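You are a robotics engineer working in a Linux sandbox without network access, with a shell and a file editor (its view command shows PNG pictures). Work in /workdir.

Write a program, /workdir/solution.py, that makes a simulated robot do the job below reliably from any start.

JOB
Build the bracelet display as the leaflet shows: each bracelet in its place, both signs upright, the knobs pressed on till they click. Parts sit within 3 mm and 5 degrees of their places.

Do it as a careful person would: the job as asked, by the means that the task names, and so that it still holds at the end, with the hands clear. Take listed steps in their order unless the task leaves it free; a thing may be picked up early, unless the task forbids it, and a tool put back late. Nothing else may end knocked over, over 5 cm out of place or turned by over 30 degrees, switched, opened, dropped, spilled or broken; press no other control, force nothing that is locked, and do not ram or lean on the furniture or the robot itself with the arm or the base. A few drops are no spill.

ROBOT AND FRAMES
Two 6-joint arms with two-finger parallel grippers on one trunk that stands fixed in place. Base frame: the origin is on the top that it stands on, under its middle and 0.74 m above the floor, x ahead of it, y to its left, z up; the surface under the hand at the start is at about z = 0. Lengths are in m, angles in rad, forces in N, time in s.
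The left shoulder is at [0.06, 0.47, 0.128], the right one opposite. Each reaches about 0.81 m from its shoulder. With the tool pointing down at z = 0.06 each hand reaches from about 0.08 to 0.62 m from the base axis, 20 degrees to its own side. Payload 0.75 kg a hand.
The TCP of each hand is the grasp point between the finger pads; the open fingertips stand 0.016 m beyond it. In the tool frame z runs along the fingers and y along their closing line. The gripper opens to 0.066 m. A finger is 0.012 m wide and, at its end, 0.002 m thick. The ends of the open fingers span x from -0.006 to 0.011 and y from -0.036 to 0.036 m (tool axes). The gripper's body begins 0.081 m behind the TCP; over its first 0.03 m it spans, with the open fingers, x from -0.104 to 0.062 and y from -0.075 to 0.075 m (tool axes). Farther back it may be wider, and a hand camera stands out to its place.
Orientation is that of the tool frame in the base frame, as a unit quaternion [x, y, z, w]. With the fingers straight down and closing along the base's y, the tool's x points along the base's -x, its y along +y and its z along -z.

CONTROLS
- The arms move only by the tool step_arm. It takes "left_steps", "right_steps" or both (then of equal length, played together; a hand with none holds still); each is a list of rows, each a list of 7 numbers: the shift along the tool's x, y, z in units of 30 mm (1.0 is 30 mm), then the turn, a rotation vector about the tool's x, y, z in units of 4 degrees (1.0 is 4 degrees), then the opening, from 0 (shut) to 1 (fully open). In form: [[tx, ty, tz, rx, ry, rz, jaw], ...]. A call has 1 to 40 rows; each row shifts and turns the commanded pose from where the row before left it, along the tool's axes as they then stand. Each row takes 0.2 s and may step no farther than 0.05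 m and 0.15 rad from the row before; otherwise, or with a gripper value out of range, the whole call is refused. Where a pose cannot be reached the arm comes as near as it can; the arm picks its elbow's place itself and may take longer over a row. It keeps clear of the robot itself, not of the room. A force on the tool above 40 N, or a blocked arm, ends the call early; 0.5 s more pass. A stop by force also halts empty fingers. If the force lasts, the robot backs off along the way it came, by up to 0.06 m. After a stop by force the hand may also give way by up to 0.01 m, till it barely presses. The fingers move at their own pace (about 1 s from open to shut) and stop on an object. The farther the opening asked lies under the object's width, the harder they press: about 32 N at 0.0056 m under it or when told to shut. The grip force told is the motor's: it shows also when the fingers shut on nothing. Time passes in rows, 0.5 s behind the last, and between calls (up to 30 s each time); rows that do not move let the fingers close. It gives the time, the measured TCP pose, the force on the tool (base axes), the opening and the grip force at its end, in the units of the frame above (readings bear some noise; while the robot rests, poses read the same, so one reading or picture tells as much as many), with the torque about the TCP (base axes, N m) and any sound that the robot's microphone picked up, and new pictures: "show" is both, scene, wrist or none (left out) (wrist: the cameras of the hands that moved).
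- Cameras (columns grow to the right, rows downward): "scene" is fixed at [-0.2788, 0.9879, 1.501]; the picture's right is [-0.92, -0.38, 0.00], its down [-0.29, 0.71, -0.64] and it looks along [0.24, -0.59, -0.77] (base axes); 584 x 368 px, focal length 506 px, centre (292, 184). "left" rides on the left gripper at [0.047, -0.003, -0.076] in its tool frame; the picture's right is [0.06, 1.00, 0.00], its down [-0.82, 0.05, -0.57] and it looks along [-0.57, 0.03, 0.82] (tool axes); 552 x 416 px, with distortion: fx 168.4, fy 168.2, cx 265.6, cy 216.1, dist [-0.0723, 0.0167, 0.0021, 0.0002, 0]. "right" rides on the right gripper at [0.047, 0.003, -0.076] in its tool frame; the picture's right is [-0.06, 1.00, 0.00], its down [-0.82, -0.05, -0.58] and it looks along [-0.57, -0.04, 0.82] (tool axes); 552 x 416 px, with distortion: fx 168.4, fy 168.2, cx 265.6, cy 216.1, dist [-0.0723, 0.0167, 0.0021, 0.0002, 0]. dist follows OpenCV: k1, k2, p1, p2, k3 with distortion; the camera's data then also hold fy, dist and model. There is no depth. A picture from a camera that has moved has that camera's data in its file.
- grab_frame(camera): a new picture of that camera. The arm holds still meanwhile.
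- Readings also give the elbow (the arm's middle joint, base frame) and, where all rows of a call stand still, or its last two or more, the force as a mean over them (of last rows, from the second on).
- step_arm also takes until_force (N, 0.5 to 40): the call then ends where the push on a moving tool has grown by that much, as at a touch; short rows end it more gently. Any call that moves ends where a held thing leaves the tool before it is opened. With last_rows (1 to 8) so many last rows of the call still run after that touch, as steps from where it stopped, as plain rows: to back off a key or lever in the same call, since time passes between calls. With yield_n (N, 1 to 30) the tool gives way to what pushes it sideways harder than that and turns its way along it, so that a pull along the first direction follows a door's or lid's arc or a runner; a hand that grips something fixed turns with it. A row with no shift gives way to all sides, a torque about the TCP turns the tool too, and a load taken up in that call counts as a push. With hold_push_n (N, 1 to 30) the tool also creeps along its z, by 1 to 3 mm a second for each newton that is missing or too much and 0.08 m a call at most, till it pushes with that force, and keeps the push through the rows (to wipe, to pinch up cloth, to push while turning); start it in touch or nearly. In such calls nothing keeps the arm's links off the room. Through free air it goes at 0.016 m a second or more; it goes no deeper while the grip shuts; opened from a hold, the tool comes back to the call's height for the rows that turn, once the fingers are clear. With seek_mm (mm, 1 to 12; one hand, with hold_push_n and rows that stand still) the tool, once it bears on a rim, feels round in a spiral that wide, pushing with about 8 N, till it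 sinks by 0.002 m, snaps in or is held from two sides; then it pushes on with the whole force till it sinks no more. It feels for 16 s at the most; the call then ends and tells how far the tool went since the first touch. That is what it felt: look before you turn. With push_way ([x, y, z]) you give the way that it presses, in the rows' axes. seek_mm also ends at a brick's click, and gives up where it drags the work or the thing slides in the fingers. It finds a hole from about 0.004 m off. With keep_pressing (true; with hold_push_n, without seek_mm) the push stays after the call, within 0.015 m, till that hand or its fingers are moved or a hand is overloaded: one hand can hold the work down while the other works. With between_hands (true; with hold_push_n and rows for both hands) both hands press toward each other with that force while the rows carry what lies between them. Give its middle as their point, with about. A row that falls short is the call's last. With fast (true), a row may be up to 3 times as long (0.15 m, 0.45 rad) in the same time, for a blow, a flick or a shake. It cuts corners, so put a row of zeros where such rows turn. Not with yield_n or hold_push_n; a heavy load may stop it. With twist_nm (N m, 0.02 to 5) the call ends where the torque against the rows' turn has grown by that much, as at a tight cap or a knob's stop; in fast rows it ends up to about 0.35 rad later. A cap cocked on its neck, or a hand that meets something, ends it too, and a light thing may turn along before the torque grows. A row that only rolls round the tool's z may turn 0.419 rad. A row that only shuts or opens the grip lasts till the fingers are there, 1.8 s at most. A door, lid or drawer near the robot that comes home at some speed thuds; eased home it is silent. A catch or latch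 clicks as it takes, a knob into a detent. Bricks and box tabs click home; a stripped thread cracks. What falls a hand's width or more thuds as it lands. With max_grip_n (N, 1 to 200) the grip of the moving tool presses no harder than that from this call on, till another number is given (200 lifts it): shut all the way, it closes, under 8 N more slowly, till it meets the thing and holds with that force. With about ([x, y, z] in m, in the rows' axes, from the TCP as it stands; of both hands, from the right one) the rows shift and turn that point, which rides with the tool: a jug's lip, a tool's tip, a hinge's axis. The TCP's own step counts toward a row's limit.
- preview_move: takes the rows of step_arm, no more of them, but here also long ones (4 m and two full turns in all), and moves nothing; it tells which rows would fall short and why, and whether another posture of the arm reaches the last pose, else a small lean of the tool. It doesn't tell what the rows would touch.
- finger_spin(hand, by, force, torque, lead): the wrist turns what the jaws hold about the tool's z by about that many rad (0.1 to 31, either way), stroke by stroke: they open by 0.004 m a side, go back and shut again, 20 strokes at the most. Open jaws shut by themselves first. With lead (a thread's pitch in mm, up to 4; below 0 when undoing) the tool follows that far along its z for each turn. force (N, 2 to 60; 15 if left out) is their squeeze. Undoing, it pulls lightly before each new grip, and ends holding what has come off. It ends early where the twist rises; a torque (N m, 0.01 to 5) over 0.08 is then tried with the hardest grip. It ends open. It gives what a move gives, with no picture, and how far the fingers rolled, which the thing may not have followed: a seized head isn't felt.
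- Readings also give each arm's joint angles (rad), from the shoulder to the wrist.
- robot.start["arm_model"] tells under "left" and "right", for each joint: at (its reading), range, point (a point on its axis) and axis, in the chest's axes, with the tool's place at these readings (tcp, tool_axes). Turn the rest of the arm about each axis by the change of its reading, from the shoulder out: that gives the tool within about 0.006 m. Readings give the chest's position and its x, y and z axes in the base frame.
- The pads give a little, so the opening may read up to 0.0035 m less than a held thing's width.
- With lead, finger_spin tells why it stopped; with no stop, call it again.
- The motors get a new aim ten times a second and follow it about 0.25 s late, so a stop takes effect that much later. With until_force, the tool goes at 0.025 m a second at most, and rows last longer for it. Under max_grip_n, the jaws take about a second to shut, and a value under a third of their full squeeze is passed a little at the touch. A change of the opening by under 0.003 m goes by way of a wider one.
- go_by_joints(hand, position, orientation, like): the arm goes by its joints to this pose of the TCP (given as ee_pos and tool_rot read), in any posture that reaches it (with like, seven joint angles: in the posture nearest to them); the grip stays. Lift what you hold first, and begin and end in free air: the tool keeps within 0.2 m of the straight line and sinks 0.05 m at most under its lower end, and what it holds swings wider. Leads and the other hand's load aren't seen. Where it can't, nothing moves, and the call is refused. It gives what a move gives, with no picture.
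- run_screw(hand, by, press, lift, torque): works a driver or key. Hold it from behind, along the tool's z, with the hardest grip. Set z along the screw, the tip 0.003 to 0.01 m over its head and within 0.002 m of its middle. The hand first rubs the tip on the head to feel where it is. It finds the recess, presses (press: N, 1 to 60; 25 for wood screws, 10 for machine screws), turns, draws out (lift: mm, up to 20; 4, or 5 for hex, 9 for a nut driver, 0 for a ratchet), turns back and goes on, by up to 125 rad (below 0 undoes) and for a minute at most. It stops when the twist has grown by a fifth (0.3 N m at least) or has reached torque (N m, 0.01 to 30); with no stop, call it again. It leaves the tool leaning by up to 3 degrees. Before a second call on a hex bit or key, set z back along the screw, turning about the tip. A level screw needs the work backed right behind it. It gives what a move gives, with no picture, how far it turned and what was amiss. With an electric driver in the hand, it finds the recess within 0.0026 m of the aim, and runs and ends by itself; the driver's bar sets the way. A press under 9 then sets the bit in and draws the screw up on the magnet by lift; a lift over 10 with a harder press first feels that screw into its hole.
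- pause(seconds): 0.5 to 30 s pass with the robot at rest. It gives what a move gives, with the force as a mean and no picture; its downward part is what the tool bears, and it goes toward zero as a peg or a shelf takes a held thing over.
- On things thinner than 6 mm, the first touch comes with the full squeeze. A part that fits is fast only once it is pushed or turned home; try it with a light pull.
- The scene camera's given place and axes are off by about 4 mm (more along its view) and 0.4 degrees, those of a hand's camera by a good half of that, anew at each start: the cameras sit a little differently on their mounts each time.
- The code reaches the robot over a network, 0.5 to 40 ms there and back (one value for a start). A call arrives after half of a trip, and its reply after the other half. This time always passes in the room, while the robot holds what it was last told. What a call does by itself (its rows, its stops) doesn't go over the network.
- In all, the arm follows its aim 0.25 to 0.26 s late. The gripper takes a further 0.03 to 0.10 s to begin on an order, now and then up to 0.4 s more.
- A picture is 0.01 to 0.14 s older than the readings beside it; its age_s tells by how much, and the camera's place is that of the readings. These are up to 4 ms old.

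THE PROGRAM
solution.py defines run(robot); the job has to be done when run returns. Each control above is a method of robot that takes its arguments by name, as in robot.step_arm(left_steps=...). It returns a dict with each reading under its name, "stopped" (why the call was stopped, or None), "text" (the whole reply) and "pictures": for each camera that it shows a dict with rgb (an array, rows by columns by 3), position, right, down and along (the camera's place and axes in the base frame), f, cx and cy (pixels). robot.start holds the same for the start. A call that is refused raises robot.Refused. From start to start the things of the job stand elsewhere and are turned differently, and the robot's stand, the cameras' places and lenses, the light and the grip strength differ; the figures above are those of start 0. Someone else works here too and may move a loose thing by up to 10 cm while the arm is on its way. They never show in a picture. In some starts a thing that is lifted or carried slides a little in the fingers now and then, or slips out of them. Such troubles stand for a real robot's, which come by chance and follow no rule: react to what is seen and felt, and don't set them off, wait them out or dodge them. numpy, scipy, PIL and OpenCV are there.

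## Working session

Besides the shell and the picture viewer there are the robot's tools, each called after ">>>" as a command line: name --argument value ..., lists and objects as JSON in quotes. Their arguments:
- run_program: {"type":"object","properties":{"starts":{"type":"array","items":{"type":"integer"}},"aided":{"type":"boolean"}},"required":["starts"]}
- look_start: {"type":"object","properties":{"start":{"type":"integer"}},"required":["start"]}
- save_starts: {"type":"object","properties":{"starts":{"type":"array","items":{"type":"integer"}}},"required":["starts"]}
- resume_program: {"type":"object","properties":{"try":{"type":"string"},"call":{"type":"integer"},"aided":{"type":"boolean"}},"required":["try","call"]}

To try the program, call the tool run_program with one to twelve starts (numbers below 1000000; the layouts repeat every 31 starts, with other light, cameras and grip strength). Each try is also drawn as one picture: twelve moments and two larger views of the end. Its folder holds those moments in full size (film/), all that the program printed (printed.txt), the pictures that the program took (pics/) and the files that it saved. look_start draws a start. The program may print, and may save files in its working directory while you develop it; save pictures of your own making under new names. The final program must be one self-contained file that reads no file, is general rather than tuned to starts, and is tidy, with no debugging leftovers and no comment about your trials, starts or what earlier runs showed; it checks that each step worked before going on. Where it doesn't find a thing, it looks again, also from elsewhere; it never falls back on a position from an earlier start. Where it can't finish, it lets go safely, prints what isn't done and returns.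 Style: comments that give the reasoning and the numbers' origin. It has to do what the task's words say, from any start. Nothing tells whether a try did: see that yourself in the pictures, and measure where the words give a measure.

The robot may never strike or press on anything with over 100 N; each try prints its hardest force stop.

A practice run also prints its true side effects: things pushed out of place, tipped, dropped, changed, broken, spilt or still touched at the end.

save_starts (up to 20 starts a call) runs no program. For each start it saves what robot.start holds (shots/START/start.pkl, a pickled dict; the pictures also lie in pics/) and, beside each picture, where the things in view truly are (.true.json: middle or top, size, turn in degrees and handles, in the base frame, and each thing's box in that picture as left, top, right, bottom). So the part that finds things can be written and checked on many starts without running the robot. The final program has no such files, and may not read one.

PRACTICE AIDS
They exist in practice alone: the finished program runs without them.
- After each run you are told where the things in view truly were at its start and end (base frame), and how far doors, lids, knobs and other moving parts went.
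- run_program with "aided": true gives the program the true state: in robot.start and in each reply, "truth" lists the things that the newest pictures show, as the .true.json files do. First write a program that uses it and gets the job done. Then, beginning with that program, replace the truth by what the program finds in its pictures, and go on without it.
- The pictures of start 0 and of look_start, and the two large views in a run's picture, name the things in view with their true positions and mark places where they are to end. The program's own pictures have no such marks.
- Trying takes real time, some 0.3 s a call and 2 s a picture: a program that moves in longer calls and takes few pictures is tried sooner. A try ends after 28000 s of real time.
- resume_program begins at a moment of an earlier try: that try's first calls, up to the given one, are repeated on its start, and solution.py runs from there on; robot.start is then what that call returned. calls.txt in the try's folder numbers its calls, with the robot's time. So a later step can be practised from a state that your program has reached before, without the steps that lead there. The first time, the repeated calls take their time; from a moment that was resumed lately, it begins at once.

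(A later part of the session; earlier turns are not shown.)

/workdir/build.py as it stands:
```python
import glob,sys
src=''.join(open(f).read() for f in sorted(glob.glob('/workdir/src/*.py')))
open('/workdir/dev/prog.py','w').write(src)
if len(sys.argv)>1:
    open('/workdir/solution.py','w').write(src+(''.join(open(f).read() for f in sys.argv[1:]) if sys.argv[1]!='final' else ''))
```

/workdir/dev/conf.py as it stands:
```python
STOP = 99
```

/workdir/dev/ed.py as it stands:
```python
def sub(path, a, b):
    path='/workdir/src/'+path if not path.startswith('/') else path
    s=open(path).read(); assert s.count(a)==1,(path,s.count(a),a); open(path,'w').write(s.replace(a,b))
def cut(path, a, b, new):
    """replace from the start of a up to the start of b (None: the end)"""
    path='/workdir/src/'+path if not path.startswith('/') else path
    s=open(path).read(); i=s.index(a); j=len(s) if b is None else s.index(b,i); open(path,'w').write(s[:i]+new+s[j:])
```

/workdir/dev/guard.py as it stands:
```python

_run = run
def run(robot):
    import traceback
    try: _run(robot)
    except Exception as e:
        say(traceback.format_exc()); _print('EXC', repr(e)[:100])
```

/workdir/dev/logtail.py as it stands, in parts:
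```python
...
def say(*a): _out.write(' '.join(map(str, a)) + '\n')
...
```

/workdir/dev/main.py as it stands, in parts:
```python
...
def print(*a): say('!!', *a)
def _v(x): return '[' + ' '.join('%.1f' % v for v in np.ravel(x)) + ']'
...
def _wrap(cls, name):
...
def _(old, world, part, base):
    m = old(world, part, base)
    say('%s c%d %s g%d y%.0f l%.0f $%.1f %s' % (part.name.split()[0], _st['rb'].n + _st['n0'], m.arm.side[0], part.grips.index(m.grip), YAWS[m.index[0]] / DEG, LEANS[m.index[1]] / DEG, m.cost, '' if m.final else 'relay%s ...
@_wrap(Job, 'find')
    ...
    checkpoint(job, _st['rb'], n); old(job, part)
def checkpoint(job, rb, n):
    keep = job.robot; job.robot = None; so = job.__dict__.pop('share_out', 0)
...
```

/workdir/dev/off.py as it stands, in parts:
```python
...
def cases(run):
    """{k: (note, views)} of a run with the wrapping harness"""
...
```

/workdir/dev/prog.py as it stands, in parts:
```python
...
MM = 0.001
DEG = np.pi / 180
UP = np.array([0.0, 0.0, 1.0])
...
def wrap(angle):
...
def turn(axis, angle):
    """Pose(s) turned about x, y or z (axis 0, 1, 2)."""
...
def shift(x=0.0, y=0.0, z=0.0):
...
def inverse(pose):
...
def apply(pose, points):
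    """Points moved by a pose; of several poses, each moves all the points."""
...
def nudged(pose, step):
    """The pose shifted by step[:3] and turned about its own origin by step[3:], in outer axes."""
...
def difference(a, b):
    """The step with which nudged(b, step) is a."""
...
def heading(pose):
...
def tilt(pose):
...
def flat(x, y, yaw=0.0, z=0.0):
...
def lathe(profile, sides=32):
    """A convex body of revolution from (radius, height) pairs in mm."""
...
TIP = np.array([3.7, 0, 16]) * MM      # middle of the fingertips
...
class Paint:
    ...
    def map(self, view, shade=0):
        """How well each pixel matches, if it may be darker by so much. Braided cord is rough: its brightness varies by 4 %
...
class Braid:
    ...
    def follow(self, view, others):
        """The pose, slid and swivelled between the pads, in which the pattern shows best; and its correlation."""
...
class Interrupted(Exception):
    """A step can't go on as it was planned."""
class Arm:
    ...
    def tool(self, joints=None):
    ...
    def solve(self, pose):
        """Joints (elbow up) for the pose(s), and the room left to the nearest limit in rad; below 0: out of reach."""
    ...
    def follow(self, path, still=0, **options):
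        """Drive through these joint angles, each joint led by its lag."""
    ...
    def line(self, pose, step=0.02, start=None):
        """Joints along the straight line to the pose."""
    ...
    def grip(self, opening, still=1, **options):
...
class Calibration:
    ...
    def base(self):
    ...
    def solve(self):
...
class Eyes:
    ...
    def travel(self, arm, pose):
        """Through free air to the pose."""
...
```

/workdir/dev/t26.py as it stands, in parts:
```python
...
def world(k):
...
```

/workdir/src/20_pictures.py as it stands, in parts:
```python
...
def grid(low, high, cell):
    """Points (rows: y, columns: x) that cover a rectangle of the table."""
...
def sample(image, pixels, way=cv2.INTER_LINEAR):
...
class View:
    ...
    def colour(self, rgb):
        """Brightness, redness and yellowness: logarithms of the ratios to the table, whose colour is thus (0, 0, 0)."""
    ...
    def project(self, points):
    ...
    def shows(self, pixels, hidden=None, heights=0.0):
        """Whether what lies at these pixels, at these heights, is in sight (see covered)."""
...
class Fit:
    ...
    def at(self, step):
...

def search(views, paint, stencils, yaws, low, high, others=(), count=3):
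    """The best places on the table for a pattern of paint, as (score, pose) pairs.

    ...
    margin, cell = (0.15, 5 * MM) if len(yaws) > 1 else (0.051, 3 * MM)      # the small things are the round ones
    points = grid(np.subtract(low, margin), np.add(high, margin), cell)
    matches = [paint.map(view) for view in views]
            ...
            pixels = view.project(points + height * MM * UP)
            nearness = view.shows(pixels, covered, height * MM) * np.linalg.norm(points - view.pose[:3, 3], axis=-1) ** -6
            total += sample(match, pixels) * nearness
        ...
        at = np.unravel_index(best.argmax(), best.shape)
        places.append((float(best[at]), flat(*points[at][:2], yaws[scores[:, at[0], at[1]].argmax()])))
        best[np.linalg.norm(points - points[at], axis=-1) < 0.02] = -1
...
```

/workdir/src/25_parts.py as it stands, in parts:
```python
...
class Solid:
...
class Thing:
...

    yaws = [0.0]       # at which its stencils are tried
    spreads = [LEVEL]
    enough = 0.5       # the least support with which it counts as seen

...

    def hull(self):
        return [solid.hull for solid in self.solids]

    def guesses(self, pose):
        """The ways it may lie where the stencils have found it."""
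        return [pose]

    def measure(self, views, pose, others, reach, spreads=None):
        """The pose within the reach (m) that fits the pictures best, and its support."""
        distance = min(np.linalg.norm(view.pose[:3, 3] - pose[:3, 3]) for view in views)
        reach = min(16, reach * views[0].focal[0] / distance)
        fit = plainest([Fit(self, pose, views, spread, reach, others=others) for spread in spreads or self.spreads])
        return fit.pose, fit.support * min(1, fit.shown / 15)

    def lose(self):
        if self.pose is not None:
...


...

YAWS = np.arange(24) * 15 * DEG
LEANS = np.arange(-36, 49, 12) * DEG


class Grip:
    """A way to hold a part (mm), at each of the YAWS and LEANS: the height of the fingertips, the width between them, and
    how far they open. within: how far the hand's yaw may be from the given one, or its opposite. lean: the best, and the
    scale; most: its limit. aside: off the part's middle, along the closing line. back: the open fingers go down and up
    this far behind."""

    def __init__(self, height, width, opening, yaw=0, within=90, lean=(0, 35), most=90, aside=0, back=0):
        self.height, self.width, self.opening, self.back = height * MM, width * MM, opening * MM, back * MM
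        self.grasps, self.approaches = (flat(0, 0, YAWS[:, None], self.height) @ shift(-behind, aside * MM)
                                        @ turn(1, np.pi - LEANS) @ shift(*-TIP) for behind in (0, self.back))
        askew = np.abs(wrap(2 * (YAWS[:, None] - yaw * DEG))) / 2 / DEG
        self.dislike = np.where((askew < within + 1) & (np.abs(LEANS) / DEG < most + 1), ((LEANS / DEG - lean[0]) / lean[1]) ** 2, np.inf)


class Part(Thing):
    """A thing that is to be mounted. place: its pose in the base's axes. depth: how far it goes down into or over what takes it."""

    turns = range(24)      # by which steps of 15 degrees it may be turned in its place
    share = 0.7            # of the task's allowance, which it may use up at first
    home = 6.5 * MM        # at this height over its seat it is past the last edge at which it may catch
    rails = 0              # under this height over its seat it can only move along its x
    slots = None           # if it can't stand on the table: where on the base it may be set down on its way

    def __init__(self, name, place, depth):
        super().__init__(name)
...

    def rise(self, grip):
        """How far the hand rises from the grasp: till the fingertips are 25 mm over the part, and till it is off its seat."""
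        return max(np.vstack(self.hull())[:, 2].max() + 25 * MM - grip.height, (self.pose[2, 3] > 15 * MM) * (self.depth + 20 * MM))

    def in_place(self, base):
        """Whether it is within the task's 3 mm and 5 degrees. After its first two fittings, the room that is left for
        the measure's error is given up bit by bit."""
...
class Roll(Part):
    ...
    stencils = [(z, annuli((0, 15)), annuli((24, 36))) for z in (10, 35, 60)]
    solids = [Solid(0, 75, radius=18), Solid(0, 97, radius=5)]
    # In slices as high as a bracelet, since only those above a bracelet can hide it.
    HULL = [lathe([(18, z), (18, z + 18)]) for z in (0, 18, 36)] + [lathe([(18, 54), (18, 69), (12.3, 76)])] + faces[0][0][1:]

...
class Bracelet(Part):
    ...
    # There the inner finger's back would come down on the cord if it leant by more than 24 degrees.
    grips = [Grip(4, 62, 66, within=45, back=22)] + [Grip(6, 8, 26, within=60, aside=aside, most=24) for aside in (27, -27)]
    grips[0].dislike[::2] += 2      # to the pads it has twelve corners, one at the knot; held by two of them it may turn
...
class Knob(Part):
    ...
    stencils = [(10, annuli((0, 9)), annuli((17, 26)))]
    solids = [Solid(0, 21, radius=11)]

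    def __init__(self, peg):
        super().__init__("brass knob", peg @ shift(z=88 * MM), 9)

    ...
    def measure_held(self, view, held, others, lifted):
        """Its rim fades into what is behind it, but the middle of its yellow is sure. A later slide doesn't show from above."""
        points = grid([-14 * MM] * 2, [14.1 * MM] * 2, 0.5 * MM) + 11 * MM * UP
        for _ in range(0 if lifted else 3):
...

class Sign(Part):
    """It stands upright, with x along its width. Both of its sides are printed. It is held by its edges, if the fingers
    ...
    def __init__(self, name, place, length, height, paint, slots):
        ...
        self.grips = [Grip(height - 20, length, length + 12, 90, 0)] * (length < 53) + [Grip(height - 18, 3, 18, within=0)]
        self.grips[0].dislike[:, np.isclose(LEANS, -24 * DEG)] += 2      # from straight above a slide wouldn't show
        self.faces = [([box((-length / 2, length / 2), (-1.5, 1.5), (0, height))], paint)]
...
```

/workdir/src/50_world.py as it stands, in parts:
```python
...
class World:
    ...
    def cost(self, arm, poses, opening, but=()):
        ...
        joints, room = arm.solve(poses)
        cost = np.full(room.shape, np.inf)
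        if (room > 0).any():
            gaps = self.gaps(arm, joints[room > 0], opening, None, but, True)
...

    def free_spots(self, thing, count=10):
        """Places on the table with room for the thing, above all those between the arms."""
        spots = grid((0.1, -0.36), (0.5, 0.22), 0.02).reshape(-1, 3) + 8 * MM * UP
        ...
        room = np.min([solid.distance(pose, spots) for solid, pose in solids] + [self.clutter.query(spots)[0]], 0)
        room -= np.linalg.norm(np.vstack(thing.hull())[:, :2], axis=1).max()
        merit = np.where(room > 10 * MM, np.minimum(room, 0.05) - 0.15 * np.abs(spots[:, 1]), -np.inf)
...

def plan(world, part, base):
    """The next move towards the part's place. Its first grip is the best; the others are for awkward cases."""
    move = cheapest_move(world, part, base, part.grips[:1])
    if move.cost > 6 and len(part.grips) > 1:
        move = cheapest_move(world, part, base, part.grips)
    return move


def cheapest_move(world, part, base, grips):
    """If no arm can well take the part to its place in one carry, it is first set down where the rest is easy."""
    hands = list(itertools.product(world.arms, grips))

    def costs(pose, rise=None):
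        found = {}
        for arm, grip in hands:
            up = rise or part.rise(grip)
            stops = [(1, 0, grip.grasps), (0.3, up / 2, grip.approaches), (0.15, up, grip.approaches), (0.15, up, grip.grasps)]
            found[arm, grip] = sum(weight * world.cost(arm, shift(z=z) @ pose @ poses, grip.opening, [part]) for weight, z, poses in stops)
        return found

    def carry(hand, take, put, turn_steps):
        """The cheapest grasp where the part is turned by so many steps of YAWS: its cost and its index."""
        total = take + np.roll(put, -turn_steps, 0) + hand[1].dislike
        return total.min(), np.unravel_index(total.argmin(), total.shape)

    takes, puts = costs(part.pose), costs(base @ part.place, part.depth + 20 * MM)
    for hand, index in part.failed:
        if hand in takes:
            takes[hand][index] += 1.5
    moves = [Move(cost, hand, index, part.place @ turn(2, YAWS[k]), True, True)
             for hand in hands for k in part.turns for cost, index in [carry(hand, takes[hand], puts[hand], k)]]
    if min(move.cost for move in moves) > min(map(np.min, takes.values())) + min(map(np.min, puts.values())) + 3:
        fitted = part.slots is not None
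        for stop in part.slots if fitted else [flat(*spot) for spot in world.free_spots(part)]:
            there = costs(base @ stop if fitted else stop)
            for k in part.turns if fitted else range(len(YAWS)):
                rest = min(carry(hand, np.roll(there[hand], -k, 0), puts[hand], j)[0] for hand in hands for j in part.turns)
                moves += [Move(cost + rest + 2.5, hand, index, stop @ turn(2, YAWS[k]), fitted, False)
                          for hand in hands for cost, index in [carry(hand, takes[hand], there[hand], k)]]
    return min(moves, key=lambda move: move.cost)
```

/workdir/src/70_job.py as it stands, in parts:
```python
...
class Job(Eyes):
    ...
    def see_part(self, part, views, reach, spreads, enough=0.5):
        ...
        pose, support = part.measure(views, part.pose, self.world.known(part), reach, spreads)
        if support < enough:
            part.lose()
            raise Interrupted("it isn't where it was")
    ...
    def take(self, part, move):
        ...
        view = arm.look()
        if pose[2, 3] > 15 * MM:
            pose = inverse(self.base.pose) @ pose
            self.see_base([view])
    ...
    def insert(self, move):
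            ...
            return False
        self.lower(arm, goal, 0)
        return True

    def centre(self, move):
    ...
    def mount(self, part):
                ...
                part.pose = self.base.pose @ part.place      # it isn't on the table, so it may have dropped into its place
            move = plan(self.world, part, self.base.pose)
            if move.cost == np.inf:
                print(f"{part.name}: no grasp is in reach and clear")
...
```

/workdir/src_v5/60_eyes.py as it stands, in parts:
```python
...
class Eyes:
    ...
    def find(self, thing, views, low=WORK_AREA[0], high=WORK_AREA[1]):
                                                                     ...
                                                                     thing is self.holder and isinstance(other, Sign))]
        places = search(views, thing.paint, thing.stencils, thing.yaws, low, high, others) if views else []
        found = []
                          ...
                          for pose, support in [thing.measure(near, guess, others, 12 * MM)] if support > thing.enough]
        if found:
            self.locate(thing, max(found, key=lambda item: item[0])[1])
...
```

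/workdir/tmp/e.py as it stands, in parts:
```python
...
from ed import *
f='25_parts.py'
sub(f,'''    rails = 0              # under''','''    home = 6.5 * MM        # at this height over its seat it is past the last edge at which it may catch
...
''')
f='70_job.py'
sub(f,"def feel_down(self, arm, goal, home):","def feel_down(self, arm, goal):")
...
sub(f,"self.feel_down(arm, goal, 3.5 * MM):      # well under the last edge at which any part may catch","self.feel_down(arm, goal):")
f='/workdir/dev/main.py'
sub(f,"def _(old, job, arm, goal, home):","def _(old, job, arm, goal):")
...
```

View /workdir/tmp/a.png

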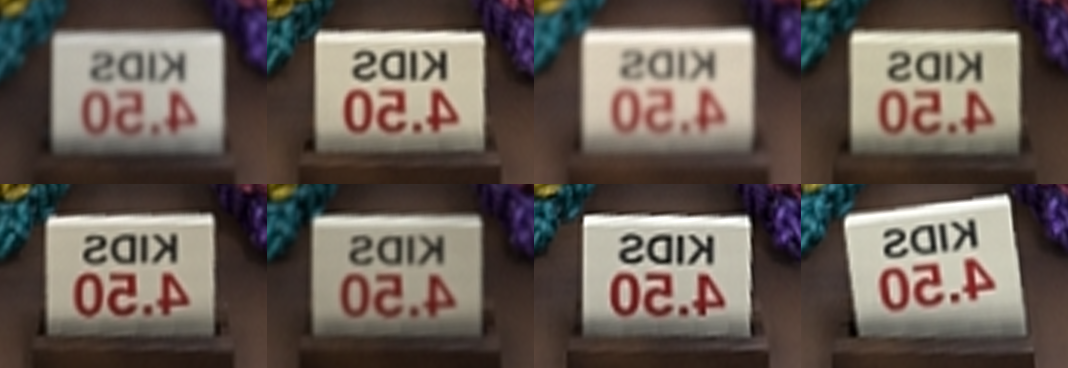

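```bash
cd /workdir
python3 - <<'E'
import sys; sys.path.insert(0,'dev')
from ed import *
cut('25_parts.py','YAWS = np.arange(24)','class Part(Thing)','''YAWS = np.arange(24) * 15 * DEG


class Grip:
    """A way to hold a part (mm and degrees), at each of the YAWS and leans: the height of the fingertips, the width between
    them, and how far they open.

    within: how far the hand's yaw may be from the given one, or its opposite. lean: the best, and the scale.
    aside: off the part's middle, along the closing line. beyond: past its middle, the way the fingers point.
    back: the open fingers go down and up this far behind.
    """

    def __init__(self, height, width, opening, yaw=0, within=90, lean=(0, 35), leans=range(-36, 49, 12), aside=0, beyond=0, back=0):
        self.height, self.width, self.opening, self.back = height * MM, width * MM, opening * MM, back * MM
        self.leans = np.array(leans)
        self.grasps, self.approaches = (flat(0, 0, YAWS[:, None], self.height) @ shift(np.sign(leans) * beyond * MM - behind, aside * MM)
                                        @ turn(1, np.pi - self.leans * DEG) @ shift(*-TIP) for behind in (0, self.back))
        askew = np.abs(wrap(2 * (YAWS[:, None] - yaw * DEG))) / 2 / DEG
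        self.dislike = np.where(askew < within + 1, ((self.leans - lean[0]) / lean[1]) ** 2, np.inf)


# On the table the hand can lean from -39 degrees (its housing) to 51 (its camera): just a quarter turn. These are its leans to
# the axis of a part that lies: for standing it up, for carrying it as it is, and for laying it down if it is on its head.
TIPPING = [-39, 51, -65, 65, -90, 90, -135, 135]


''')
sub('25_parts.py','''aside=aside, most=24)''','''leans=range(-24, 25, 12), aside=aside)''')
sub('25_parts.py','''np.isclose(LEANS, -24 * DEG)''','''self.grips[0].leans == -24''')
sub('25_parts.py','''    def guesses(self, pose):
        """The ways it may lie where the stencils have found it."""
        return [pose]
''','''    def patterns(self):
        """What to search for: stencils, and the yaws at which they are tried."""
        return [(self.stencils, self.yaws)]

    def guesses(self, pose):
        """The ways it may lie where the stencils have found it."""
        return [pose]
''')
sub('25_parts.py','''    yaws = [0.0]       # at which its stencils are tried
''','''    yaws = [0.0]
''')
sub('25_parts.py','''    slots = None           # if it can't stand on the table: where on the base it may be set down on its way
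''','''    slots = None           # if it can't stand on the table: where on the base it may be set down on its way
    lying = None           # if it can be stood up again: its pose when it lies on its side, over the origin
''')
sub('25_parts.py','''    def rise(self, grip):
        """How far the hand rises from the grasp: till the fingertips are 25 mm over the part, and till it is off its seat."""
        return max(np.vstack(self.hull())[:, 2].max() + 25 * MM - grip.height, (self.pose[2, 3] > 15 * MM) * (self.depth + 20 * MM))
''','''    def bounds(self):
        points = apply(self.pose, np.vstack(self.hull()))
        return points.min(0), points.max(0)

    def on_base(self):
        return self.bounds()[0][2] > 15 * MM

    def fallen(self):
        return tilt(self.pose) > 60 * DEG

    def rise(self, grip):
        """How far the hand rises from the grasp: till the fingertips are 25 mm over the part, and till it is off its seat."""
        over = self.bounds()[1][2] + 25 * MM - apply(self.pose, grip.height * UP)[2]
        return max(over, self.on_base() * (self.depth + 20 * MM))
''')
sub('25_parts.py','''    solids = [Solid(0, 75, radius=18), Solid(0, 97, radius=5)]
''','''    solids = [Solid(0, 75, radius=18), Solid(0, 97, radius=5)]
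    lying, tipping = shift(-38 * MM, 0, 18 * MM) @ turn(1, np.pi / 2), Grip(40, 36, 60, lean=(0, 90), leans=TIPPING, beyond=4)
''')
sub('25_parts.py','''    def hull(self):
        return self.HULL


class Bracelet''','''    def hull(self):
        return self.HULL

    def patterns(self):
        on_side = [(18, rectangle(66, 30), rectangle(115, 50, 12))], YAWS[:12]
        return super().patterns() + [on_side] * (self.taken_from is not None)

    def guesses(self, pose):
        return [pose] + [pose @ turn(2, yaw) @ self.lying for yaw in (0, np.pi) if self.taken_from is not None]


class Bracelet''')
sub('25_parts.py','''    solids = [Solid(0, 21, radius=11)]

''','''    solids = [Solid(0, 21, radius=11)]
    lying, tipping = shift(-10 * MM, 0, 11 * MM) @ turn(1, np.pi / 2), Grip(7, 22, 44, lean=(0, 90), leans=TIPPING, beyond=3)

''')
sub('25_parts.py','''    def in_place(self, base):
        """Only its click''','''    def hull(self):
        return self.faces[0][0]

    def guesses(self, pose):
        fallen = [turn(2, yaw) @ self.lying for yaw in YAWS[::2]] + [shift(z=21 * MM) @ turn(0, np.pi)]
        return [pose] + [pose @ way for way in fallen if self.taken_from is not None]

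    def in_place(self, base):
        """Only its click''')
cut('25_parts.py','        points = grid([-14 * MM] * 2','class Sign','''        around, pose = grid([-16 * MM] * 2, [16.1 * MM] * 2, 0.5 * MM), view.tool @ held
        for _ in range(0 if lifted else 3):
            yellow = view.colour(sample(view.rgb, view.project(apply(pose, 10 * MM * UP) + around)))[..., 2]
            pose = shift(*np.average(around, (0, 1), np.clip(yellow - 0.35, 1e-6, 0.3))) @ pose
        return inverse(view.tool) @ pose


''')
# searching
cut('60_eyes.py','        places = search(views, thing.paint','        if found:','''        levels = [0] + [22 * MM] * (isinstance(thing, Part) and thing.taken_from is not None)      # it may have fallen on the base
        places = [place for level in levels if views for stencils, yaws in thing.patterns()
                  for place in search(views, thing.paint, stencils, yaws, low, high, others, level=level)
                  if not level or self.base.solids[0].distance(self.base.pose, place[1][:3, 3] - 10 * MM * UP) < 0]
        found = []
        for score, place in places:
            near = [view for view in views if view.shows(view.project(apply(place, lathe([(15, 10)], 6)))).any()]
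            near = sorted(near, key=lambda view: np.linalg.norm(view.pose[:3, 3] - place[:3, 3]))[:3]
            taken = any(solid.distance(other.pose, place[:3, 3] + 5 * MM * UP) < 0 for other in others for solid in other.solids)
            if near and not taken and score > max(0.3, 0.7 * max(score for score, _ in places)):
                pose, support = thing.recognise(near, place, others)
                found += [(support + 0.3 * score, pose)] * int(support > thing.enough)
''')
sub('25_parts.py','''    def lose(self):''','''    def recognise(self, views, place, others):
        """Of the ways in which it may lie at this place, the one that fits the pictures best: its pose and support."""
        return max((self.measure(views, guess, others, 12 * MM) for guess in self.guesses(place)), key=lambda fit: fit[1])

    def lose(self):''')
sub('20_pictures.py','others=(), count=3):\n    """The best places on the table for','others=(), count=3, level=0):\n    """The best places on the table, or at this level over it, for')
sub('20_pictures.py','points = grid(np.subtract(low, margin), np.add(high, margin), cell)','points = grid(np.subtract(low, margin), np.add(high, margin), cell) + level * UP')
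sub('20_pictures.py','view.shows(pixels, covered, height * MM) *','view.shows(pixels, covered, level + height * MM) *')
sub('20_pictures.py','yaws[scores[:, at[0], at[1]].argmax()])))','yaws[scores[:, at[0], at[1]].argmax()], level)))')
# planning
cut('50_world.py','def plan(world','    def carry(hand','''def plan(world, part, base):
    """The next move towards the part's place. Its first grip is the best; the others are for awkward cases."""
    if part.fallen():
        return tipping_move(world, part)
    move = cheapest_move(world, part, base, part.grips[:1])
    if move.cost > 6 and len(part.grips) > 1:
        move = cheapest_move(world, part, base, part.grips)
    return move


def grasp_costs(world, part, hand, pose, rise=None, among=...):
    """For each of the grip's grasps, or those among them, how ill it suits the arm with the part at this pose, and above that."""
    (arm, grip), up = hand, rise or part.rise(hand[1])
    stops = [(1, 0, grip.grasps), (0.3, up / 2, grip.approaches), (0.15, up, grip.approaches), (0.15, up, grip.grasps)]
    return sum(weight * world.cost(arm, shift(z=z) @ pose @ poses[among], grip.opening, [part]) for weight, z, poses in stops)


def taking_costs(world, part, hand):
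    costs = grasp_costs(world, part, hand, part.pose)
    for tried, index in part.failed:
        costs[index] += 1.5 * (tried == hand)
    return costs


def tipping_move(world, part):
    """A part that has fallen over is stood up on the table. If no hand can come at it low enough, it is first laid where one can."""
    hands = [(arm, part.tipping) for arm in world.arms]
    standing = np.array([flat(*spot, yaw) for spot in world.free_spots(part, part.lying, 6) for yaw in YAWS[::2]])[:, None]
    lying = standing @ part.lying
    rest = np.min([grasp_costs(world, part, hand, lying, among=([0, 12], [0, 1])).min(1) for hand in hands], 0) + 3
    goals, moves = np.vstack([standing, lying]), []
    for hand in hands:
        takes = taking_costs(world, part, hand) + part.tipping.dislike
        among = takes.argmin(0), np.arange(len(TIPPING))      # the best yaw for each lean
        total = takes[among] + grasp_costs(world, part, hand, goals, among=among) + np.r_[0 * rest, rest][:, None]
        goal, lean = np.unravel_index(total.argmin(), total.shape)
        moves.append(Move(total.min(), hand, (among[0][lean], lean), goals[goal, 0], False, False))
    return min(moves, key=lambda move: move.cost)


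def cheapest_move(world, part, base, grips):
    """If no arm can well take the part to its place in one carry, it is first set down where the rest is easy."""
    hands = list(itertools.product(world.arms, grips))

    def costs(pose, rise=None):
        return {hand: grasp_costs(world, part, hand, pose, rise) for hand in hands}

''')
cut('50_world.py','    takes, puts = costs(part.pose)','    moves = [Move(cost, hand, index, part.place','''    takes, puts = {hand: taking_costs(world, part, hand) for hand in hands}, costs(base @ part.place, part.depth + 20 * MM)
''')
sub('50_world.py','def free_spots(self, thing, count=10):\n        """Places on the table with room for the thing, above','def free_spots(self, thing, pose=np.eye(4), count=10):\n        """Places on the table with room for the thing in this pose, above')
sub('50_world.py','np.linalg.norm(np.vstack(thing.hull())[:, :2], axis=1)','np.linalg.norm(apply(pose, np.vstack(thing.hull()))[:, :2], axis=1)')
sub('50_world.py','''        cost = np.full(room.shape, np.inf)
''','''        room, cost = np.where(poses[..., 2, 2] < 0, room, -1), np.full(room.shape, np.inf)      # the fingers never point up
''')
# job
sub('70_job.py','''        if pose[2, 3] > 15 * MM:
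            pose = inverse''','''        if part.on_base():
            pose = inverse''')
sub('70_job.py','''        if support < enough:
            part.lose()''','''        if support < 0.9 and part.lying is not None and part.taken_from is not None and not part.on_base():      # it may have fallen over
            place = flat(*np.mean(part.bounds(), 0)[:2], heading(part.pose @ inverse(part.lying)))
            pose, support = max((pose, support), part.recognise(views, place, self.world.known(part)), key=lambda fit: fit[1])
        if support < enough:
            part.lose()''')
sub('70_job.py','''        self.lower(arm, goal, 0)
        return True
''','''        if isinstance(part, Sign):      # it swivels between the pads, so one corner may still be on a stop
            wiggle = goal @ shift(np.array([0, 1.5, 3, 1.5, 0, -1.5, -3, -1.5]) * MM, 0, -1.5 * MM)
            arm.follow(arm.solve(wiggle @ inverse(arm.held))[0])
        self.lower(arm, goal, 0)
        return True
''')
sub('70_job.py','''            move = plan(self.world, part, self.base.pose)
''','''            if part.fallen() and part.lying is None:
                raise Interrupted(f"the {part.name} has fallen over")
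            move = plan(self.world, part, self.base.pose)
''')
E
sed -i "s/part.grips.index(m.grip), YAWS\[m.index\[0\]\] \/ DEG, LEANS\[m.index\[1\]\] \/ DEG/(part.grips + [m.grip]).index(m.grip), YAWS[m.index[0]] \/ DEG, m.grip.leans[m.index[1]]/; s/'relay%s' % _v(m.goal\[:2, 3\] \* 1e3)/'relay%s t%.0f' % (_v(m.goal[:2, 3] * 1e3), tilt(m.goal) \/ DEG)/" dev/main.py; python3 build.py; cat dev/t26.py | head -40; cat mk.sh; grep -n LEANS dev/t26.py
```

```text
# planner on all layouts from the truth
from off import *
from lay import layout
import os; os.chdir('/workdir')
def world(k):
    T=layout(k); st=pickle.load(open(f'shots/{k}/start.pkl','rb')); e=Job(Fake(st)); g=lambda n:[t for t in T if t['name']==n]
    b=g('display base')[0]; e.base.pose=flat(*b['centre'][:2],(b['yaw']+90)*DEG)
    for a in e.arms: a.joints=a.solve(hand_pose([0.26,0.45*np.sign(a.shoulder[1]),0.26]))[0]
    used=[]
    for p in e.parts:
        ts=[t for t in g(p.name) if not any(t is u for u in used)]
        if ts:
            t=ts[0]; used.append(t); p.pose=tpose(t)
            if isinstance(p,Bar) and t['tilt']: p.pose=tpose(t,.008)@turn(0 if t['tilt']>25 else 1,t['tilt']*DEG)
    h,pr=e.parts[12].pose,e.parts[11].pose
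    if h is not None: e.holder.pose=h@turn(2,0 if pr is None or (inverse(h)@pr)[1,3]<0 else np.pi)@inverse(Holder.SLOTS['header sign'])
    L=[t for t in T if 'leaflet' in t['name'] or 'card' in t['name']]
    e.world.clutter=cKDTree([[0,0,-1]]); e.share_out()
    return e
if __name__=='__main__':
  for k in map(int,sys.argv[1:]) if sys.argv[1:] else range(31):
    e=world(k); B=e.base.pose; s='%2d'%k
    for p in e.parts:
        s+='|'+p.name[:2]
        if p.pose is None: s+='?'; p.pose=B@p.place; continue
        try:
            for _ in range(3):
                m=plan(e.world,p,B); s+=f" {m.arm.side[0]}{chr(39)*p.grips.index(m.grip)}{LEANS[m.index[1]]/DEG:.0f}"+(f":{m.cost:.0f}" if m.cost>2.5 else ''); p.pose=B@m.goal if m.fitted else m.goal
                if m.final: break
        except Interrupted as x: s+=' NONE'; p.pose=B@p.place
    print(s)
#!/bin/bash
# mk.sh [STOP [rundir checkpoint]] : dev build
cd /workdir
echo "STOP = ${1:-99}" > dev/conf.py
if [ -n "$2" ]; then c=$(grep "^CHECKPOINT $3 " $2/out.txt | head -1 | cut -d' ' -f4); echo "RESUME = ('/workdir/$2', $3, $c)" >> dev/conf.py; echo call $c; fi
[ -n "$SKIP" ] && echo "SKIP = $SKIP" >> dev/conf.py
python3 build.py dev/logtail.py dev/main.py dev/conf.py dev/guard.py && python3 -c "import ast;ast.parse(open('solution.py').read())"
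28:                m=plan(e.world,p,B); s+=f" {m.arm.side[0]}{chr(39)*p.grips.index(m.grip)}{LEANS[m.index[1]]/DEG:.0f}"+(f":{m.cost:.0f}" if m.cost>2.5 else ''); p.pose=B@m.goal if m.fitted else m.goal
```

```bash
cd /workdir; python3 - <<'E'
import sys; sys.path.insert(0,'dev')
from ed import *
sub('50_world.py','among=([0, 12], [0, 1])','among=([12, 0], [0, 1])')
cut('70_job.py','        if support < 0.9 and part.lying','        if support < enough','''        if support < 0.9 and isinstance(part, Knob) and not self.seated(part):      # from afar it looks much the same however it lies
            place = flat(*apply(pose, 10 * MM * UP)[:2], 0, 22 * MM * part.on_base())
            pose, support = max((pose, support), part.recognise(views, place, self.world.known(part)), key=lambda fit: fit[1])
''')
sub('/workdir/dev/t26.py','LEANS[m.index[1]]/DEG','m.grip.leans[m.index[1]]')
sub('/workdir/dev/main.py','''def checkpoint(job''','''DROP = ()
@_wrap(Job, 'deliver')
def _(old, job, move):
    arm, part = move.arm, move.arm.part; n = job.parts.index(part)
    if n in DROP and not getattr(part, 'dropped', 0):      # fault injection
        part.dropped = 1; rng = np.random.default_rng(int(abs(job.base.pose[0, 3]) * 1e6) + n)
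        a, b = arm.tool(), shift(z=part.depth + 20 * MM) @ job.base.pose @ move.goal @ inverse(arm.held)
        for _ in range(30):
            f = rng.uniform(0, .8); at = nudged(a, difference(b, a) * f); yaw = rng.uniform(0, 6.3)
            at = nudged(at, np.r_[0, 0, .01, .7 * np.cos(yaw), .7 * np.sin(yaw), 0]); at[2, 3] = max(a[2, 3], min(at[2, 3], .13))
            if job.world.cost(arm, at[None], arm.opening, [part])[0] < 1:
                job.travel(arm, at); arm.grip(66 * MM, 3); arm.grip(0, 3); say('!! DROP', part.name, '%.1f' % f, _v(at[:3, 3] * 1e3)); raise Interrupted('injected drop')
    return old(job, move)
def checkpoint(job''')
sub('/workdir/mk.sh','python3 build.py dev','[ -n "$DROP" ] && echo "DROP = $DROP" >> dev/conf.py\npython3 build.py dev')
E
python3 build.py; cat > dev/t74.py <<'E'
# tipping planner on random lying poses
from t26 import *
rng=np.random.default_rng(0)
for k in map(int,sys.argv[1:]):
    e=world(k); B=e.base.pose; s='%2d'%k
    for n in (0,9):
        for p in e.parts[:n]: p.pose=B@p.place
        p=e.parts[n]
        for trial in range(5):
            p.pose=flat(0,0); spots=list(e.world.free_spots(p,p.lying,25)); p.pose=flat(*spots[rng.integers(len(spots))],rng.uniform(0,6.3))@(p.lying if trial<4 or n==0 else shift(z=.021)@turn(0,np.pi)); s+=' |'+p.name[:1]; t=time.time()
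            for _ in range(3):
                m=plan(e.world,p,B); s+=f" {m.arm.side[0]}{m.grip.leans[m.index[1]]}:{m.cost:.0f}"; p.pose=m.goal
                if not p.fallen() or m.cost==np.inf: break
    print(s,'%.1fs'%(time.time()-t))
E
python3 dev/t74.py 0 3 5 9 14 20; python3 dev/t26.py 2>&1 | grep -E "inf|NONE|:[0-9][0-9]" | cut -c1-200
```

```text
 0 |d r-39:nan |d r-39:nan |d r-39:nan |d r-39:nan |d r-39:nan |b r-39:nan |b r-39:nan |b r-39:nan |b r-39:nan |b r-39:nan 1.1s
 3 |d r-39:nan |d r-39:nan |d r-39:nan |d r-39:nan |d r-39:nan |b r-39:nan |b r-39:nan |b r-39:nan |b r-39:nan |b r-39:nan 1.1s
 5 |d r-39:nan |d r-39:nan |d r-39:nan |d r-39:nan |d r-39:nan |b r-39:nan |b r-39:nan |b r-39:nan |b r-39:nan |b r-39:nan 1.0s
 9 |d r-39:nan |d r-39:nan |d r-39:nan |d r-39:nan |d r-39:nan |b r-39:nan |b r-39:nan |b r-39:nan |b r-39:nan |b r-39:nan 1.0s
14 |d r-39:nan |d r-39:nan |d r-39:nan |d r-39:nan |d r-39:nan |b r-39:nan |b r-39:nan |b r-39:nan |b r-39:nan |b r-39:nan 1.0s
20 |d r-39:nan |d r-39:nan |d r-39:nan |d r-39:nan |d r-39:nan |b r-39:nan |b r-39:nan |b r-39:nan |b r-39:nan |b r-39:nan 0.9s
 6|di l36|di r24|pu r24:3|te l0:5 r24|pi r24|ye l36|wh l24|gr r0|to r12|br l-36|br r-24|pr r'36:14 l-36|he r12/workdir/dev/prog.py:1353: RuntimeWarning: invalid value encountered in multiply
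  total = takes[among] + grasp_costs(world, part, hand, goals, among=among) + np.r_[0 * rest, rest][:, None]
```

```bash
cd /workdir; python3 - <<'E'
import sys; sys.path.insert(0,'dev')
from ed import *
sub('50_world.py','np.r_[0 * rest, rest]','np.r_[np.zeros(len(rest)), rest]')
E
python3 build.py; python3 dev/t74.py 0 3 5 9 14 20
```

```text
 0 |d l-39:0 |d r65:1 |d r65:1 |d r-39:0 |d r65:1 |b l-39:0 |b r-39:1 |b l-65:4 l-39:0 |b l-39:0 |b l135:6 r51:0 2.5s
 3 |d l51:0 |d l65:1 |d l51:1 |d l-39:0 |d r-39:1 |b r-39:0 |b l51:1 |b l-39:0 |b l-39:0 |b r-39:inf 1.0s
 5 |d r-39:0 |d l-39:0 |d r65:1 |d r65:3 |d r51:0 |b r51:1 |b r-39:0 |b l51:1 |b l51:1 |b r-39:inf 0.7s
 9 |d l51:0 |d l-39:0 |d r65:1 |d r65:1 |d r-39:inf |b r90:5 l-39:0 |b l-39:0 |b r-39:0 |b l-65:4 l-39:0 |b r-39:inf 1.0s
14 |d l-39:0 |d l65:1 |d l51:0 |d l-39:0 |d r51:1 |b r-90:4 l-39:0 |b l-39:0 |b l-39:0 |b l-39:0 |b r-39:inf 1.0s
20 |d l65:1 |d r65:1 |d r65:1 |d r-90:4 r51:0 |d r51:0 |b r-39:0 |b r-39:0 |b l-90:4 l-39:0 |b r-39:0 |b r135:6 l-39:0 2.1s
```

```bash
cd /workdir && ls && cat mk.sh && wc -l src/*.py
```

```text
build.py
dev
mk.sh
mont.py
pics
runs
shots
show.sh
solution.py
src
src_v1
src_v2
src_v3
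src_v4
src_v5
start0
tmp
#!/bin/bash
# mk.sh [STOP [rundir checkpoint]] : dev build
cd /workdir
echo "STOP = ${1:-99}" > dev/conf.py
if [ -n "$2" ]; then c=$(grep "^CHECKPOINT $3 " $2/out.txt | head -1 | cut -d' ' -f4); echo "RESUME = ('/workdir/$2', $3, $c)" >> dev/conf.py; echo call $c; fi
[ -n "$SKIP" ] && echo "SKIP = $SKIP" >> dev/conf.py
[ -n "$DROP" ] && echo "DROP = $DROP" >> dev/conf.py
python3 build.py dev/logtail.py dev/main.py dev/conf.py dev/guard.py && python3 -c "import ast;ast.parse(open('solution.py').read())"
   131 src/10_core.py
   271 src/20_pictures.py
   108 src/22_ringfit.py
   381 src/25_parts.py
   204 src/30_arm.py
    92 src/40_calibration.py
   195 src/50_world.py
   162 src/60_eyes.py
   292 src/70_job.py
  1836 total
```

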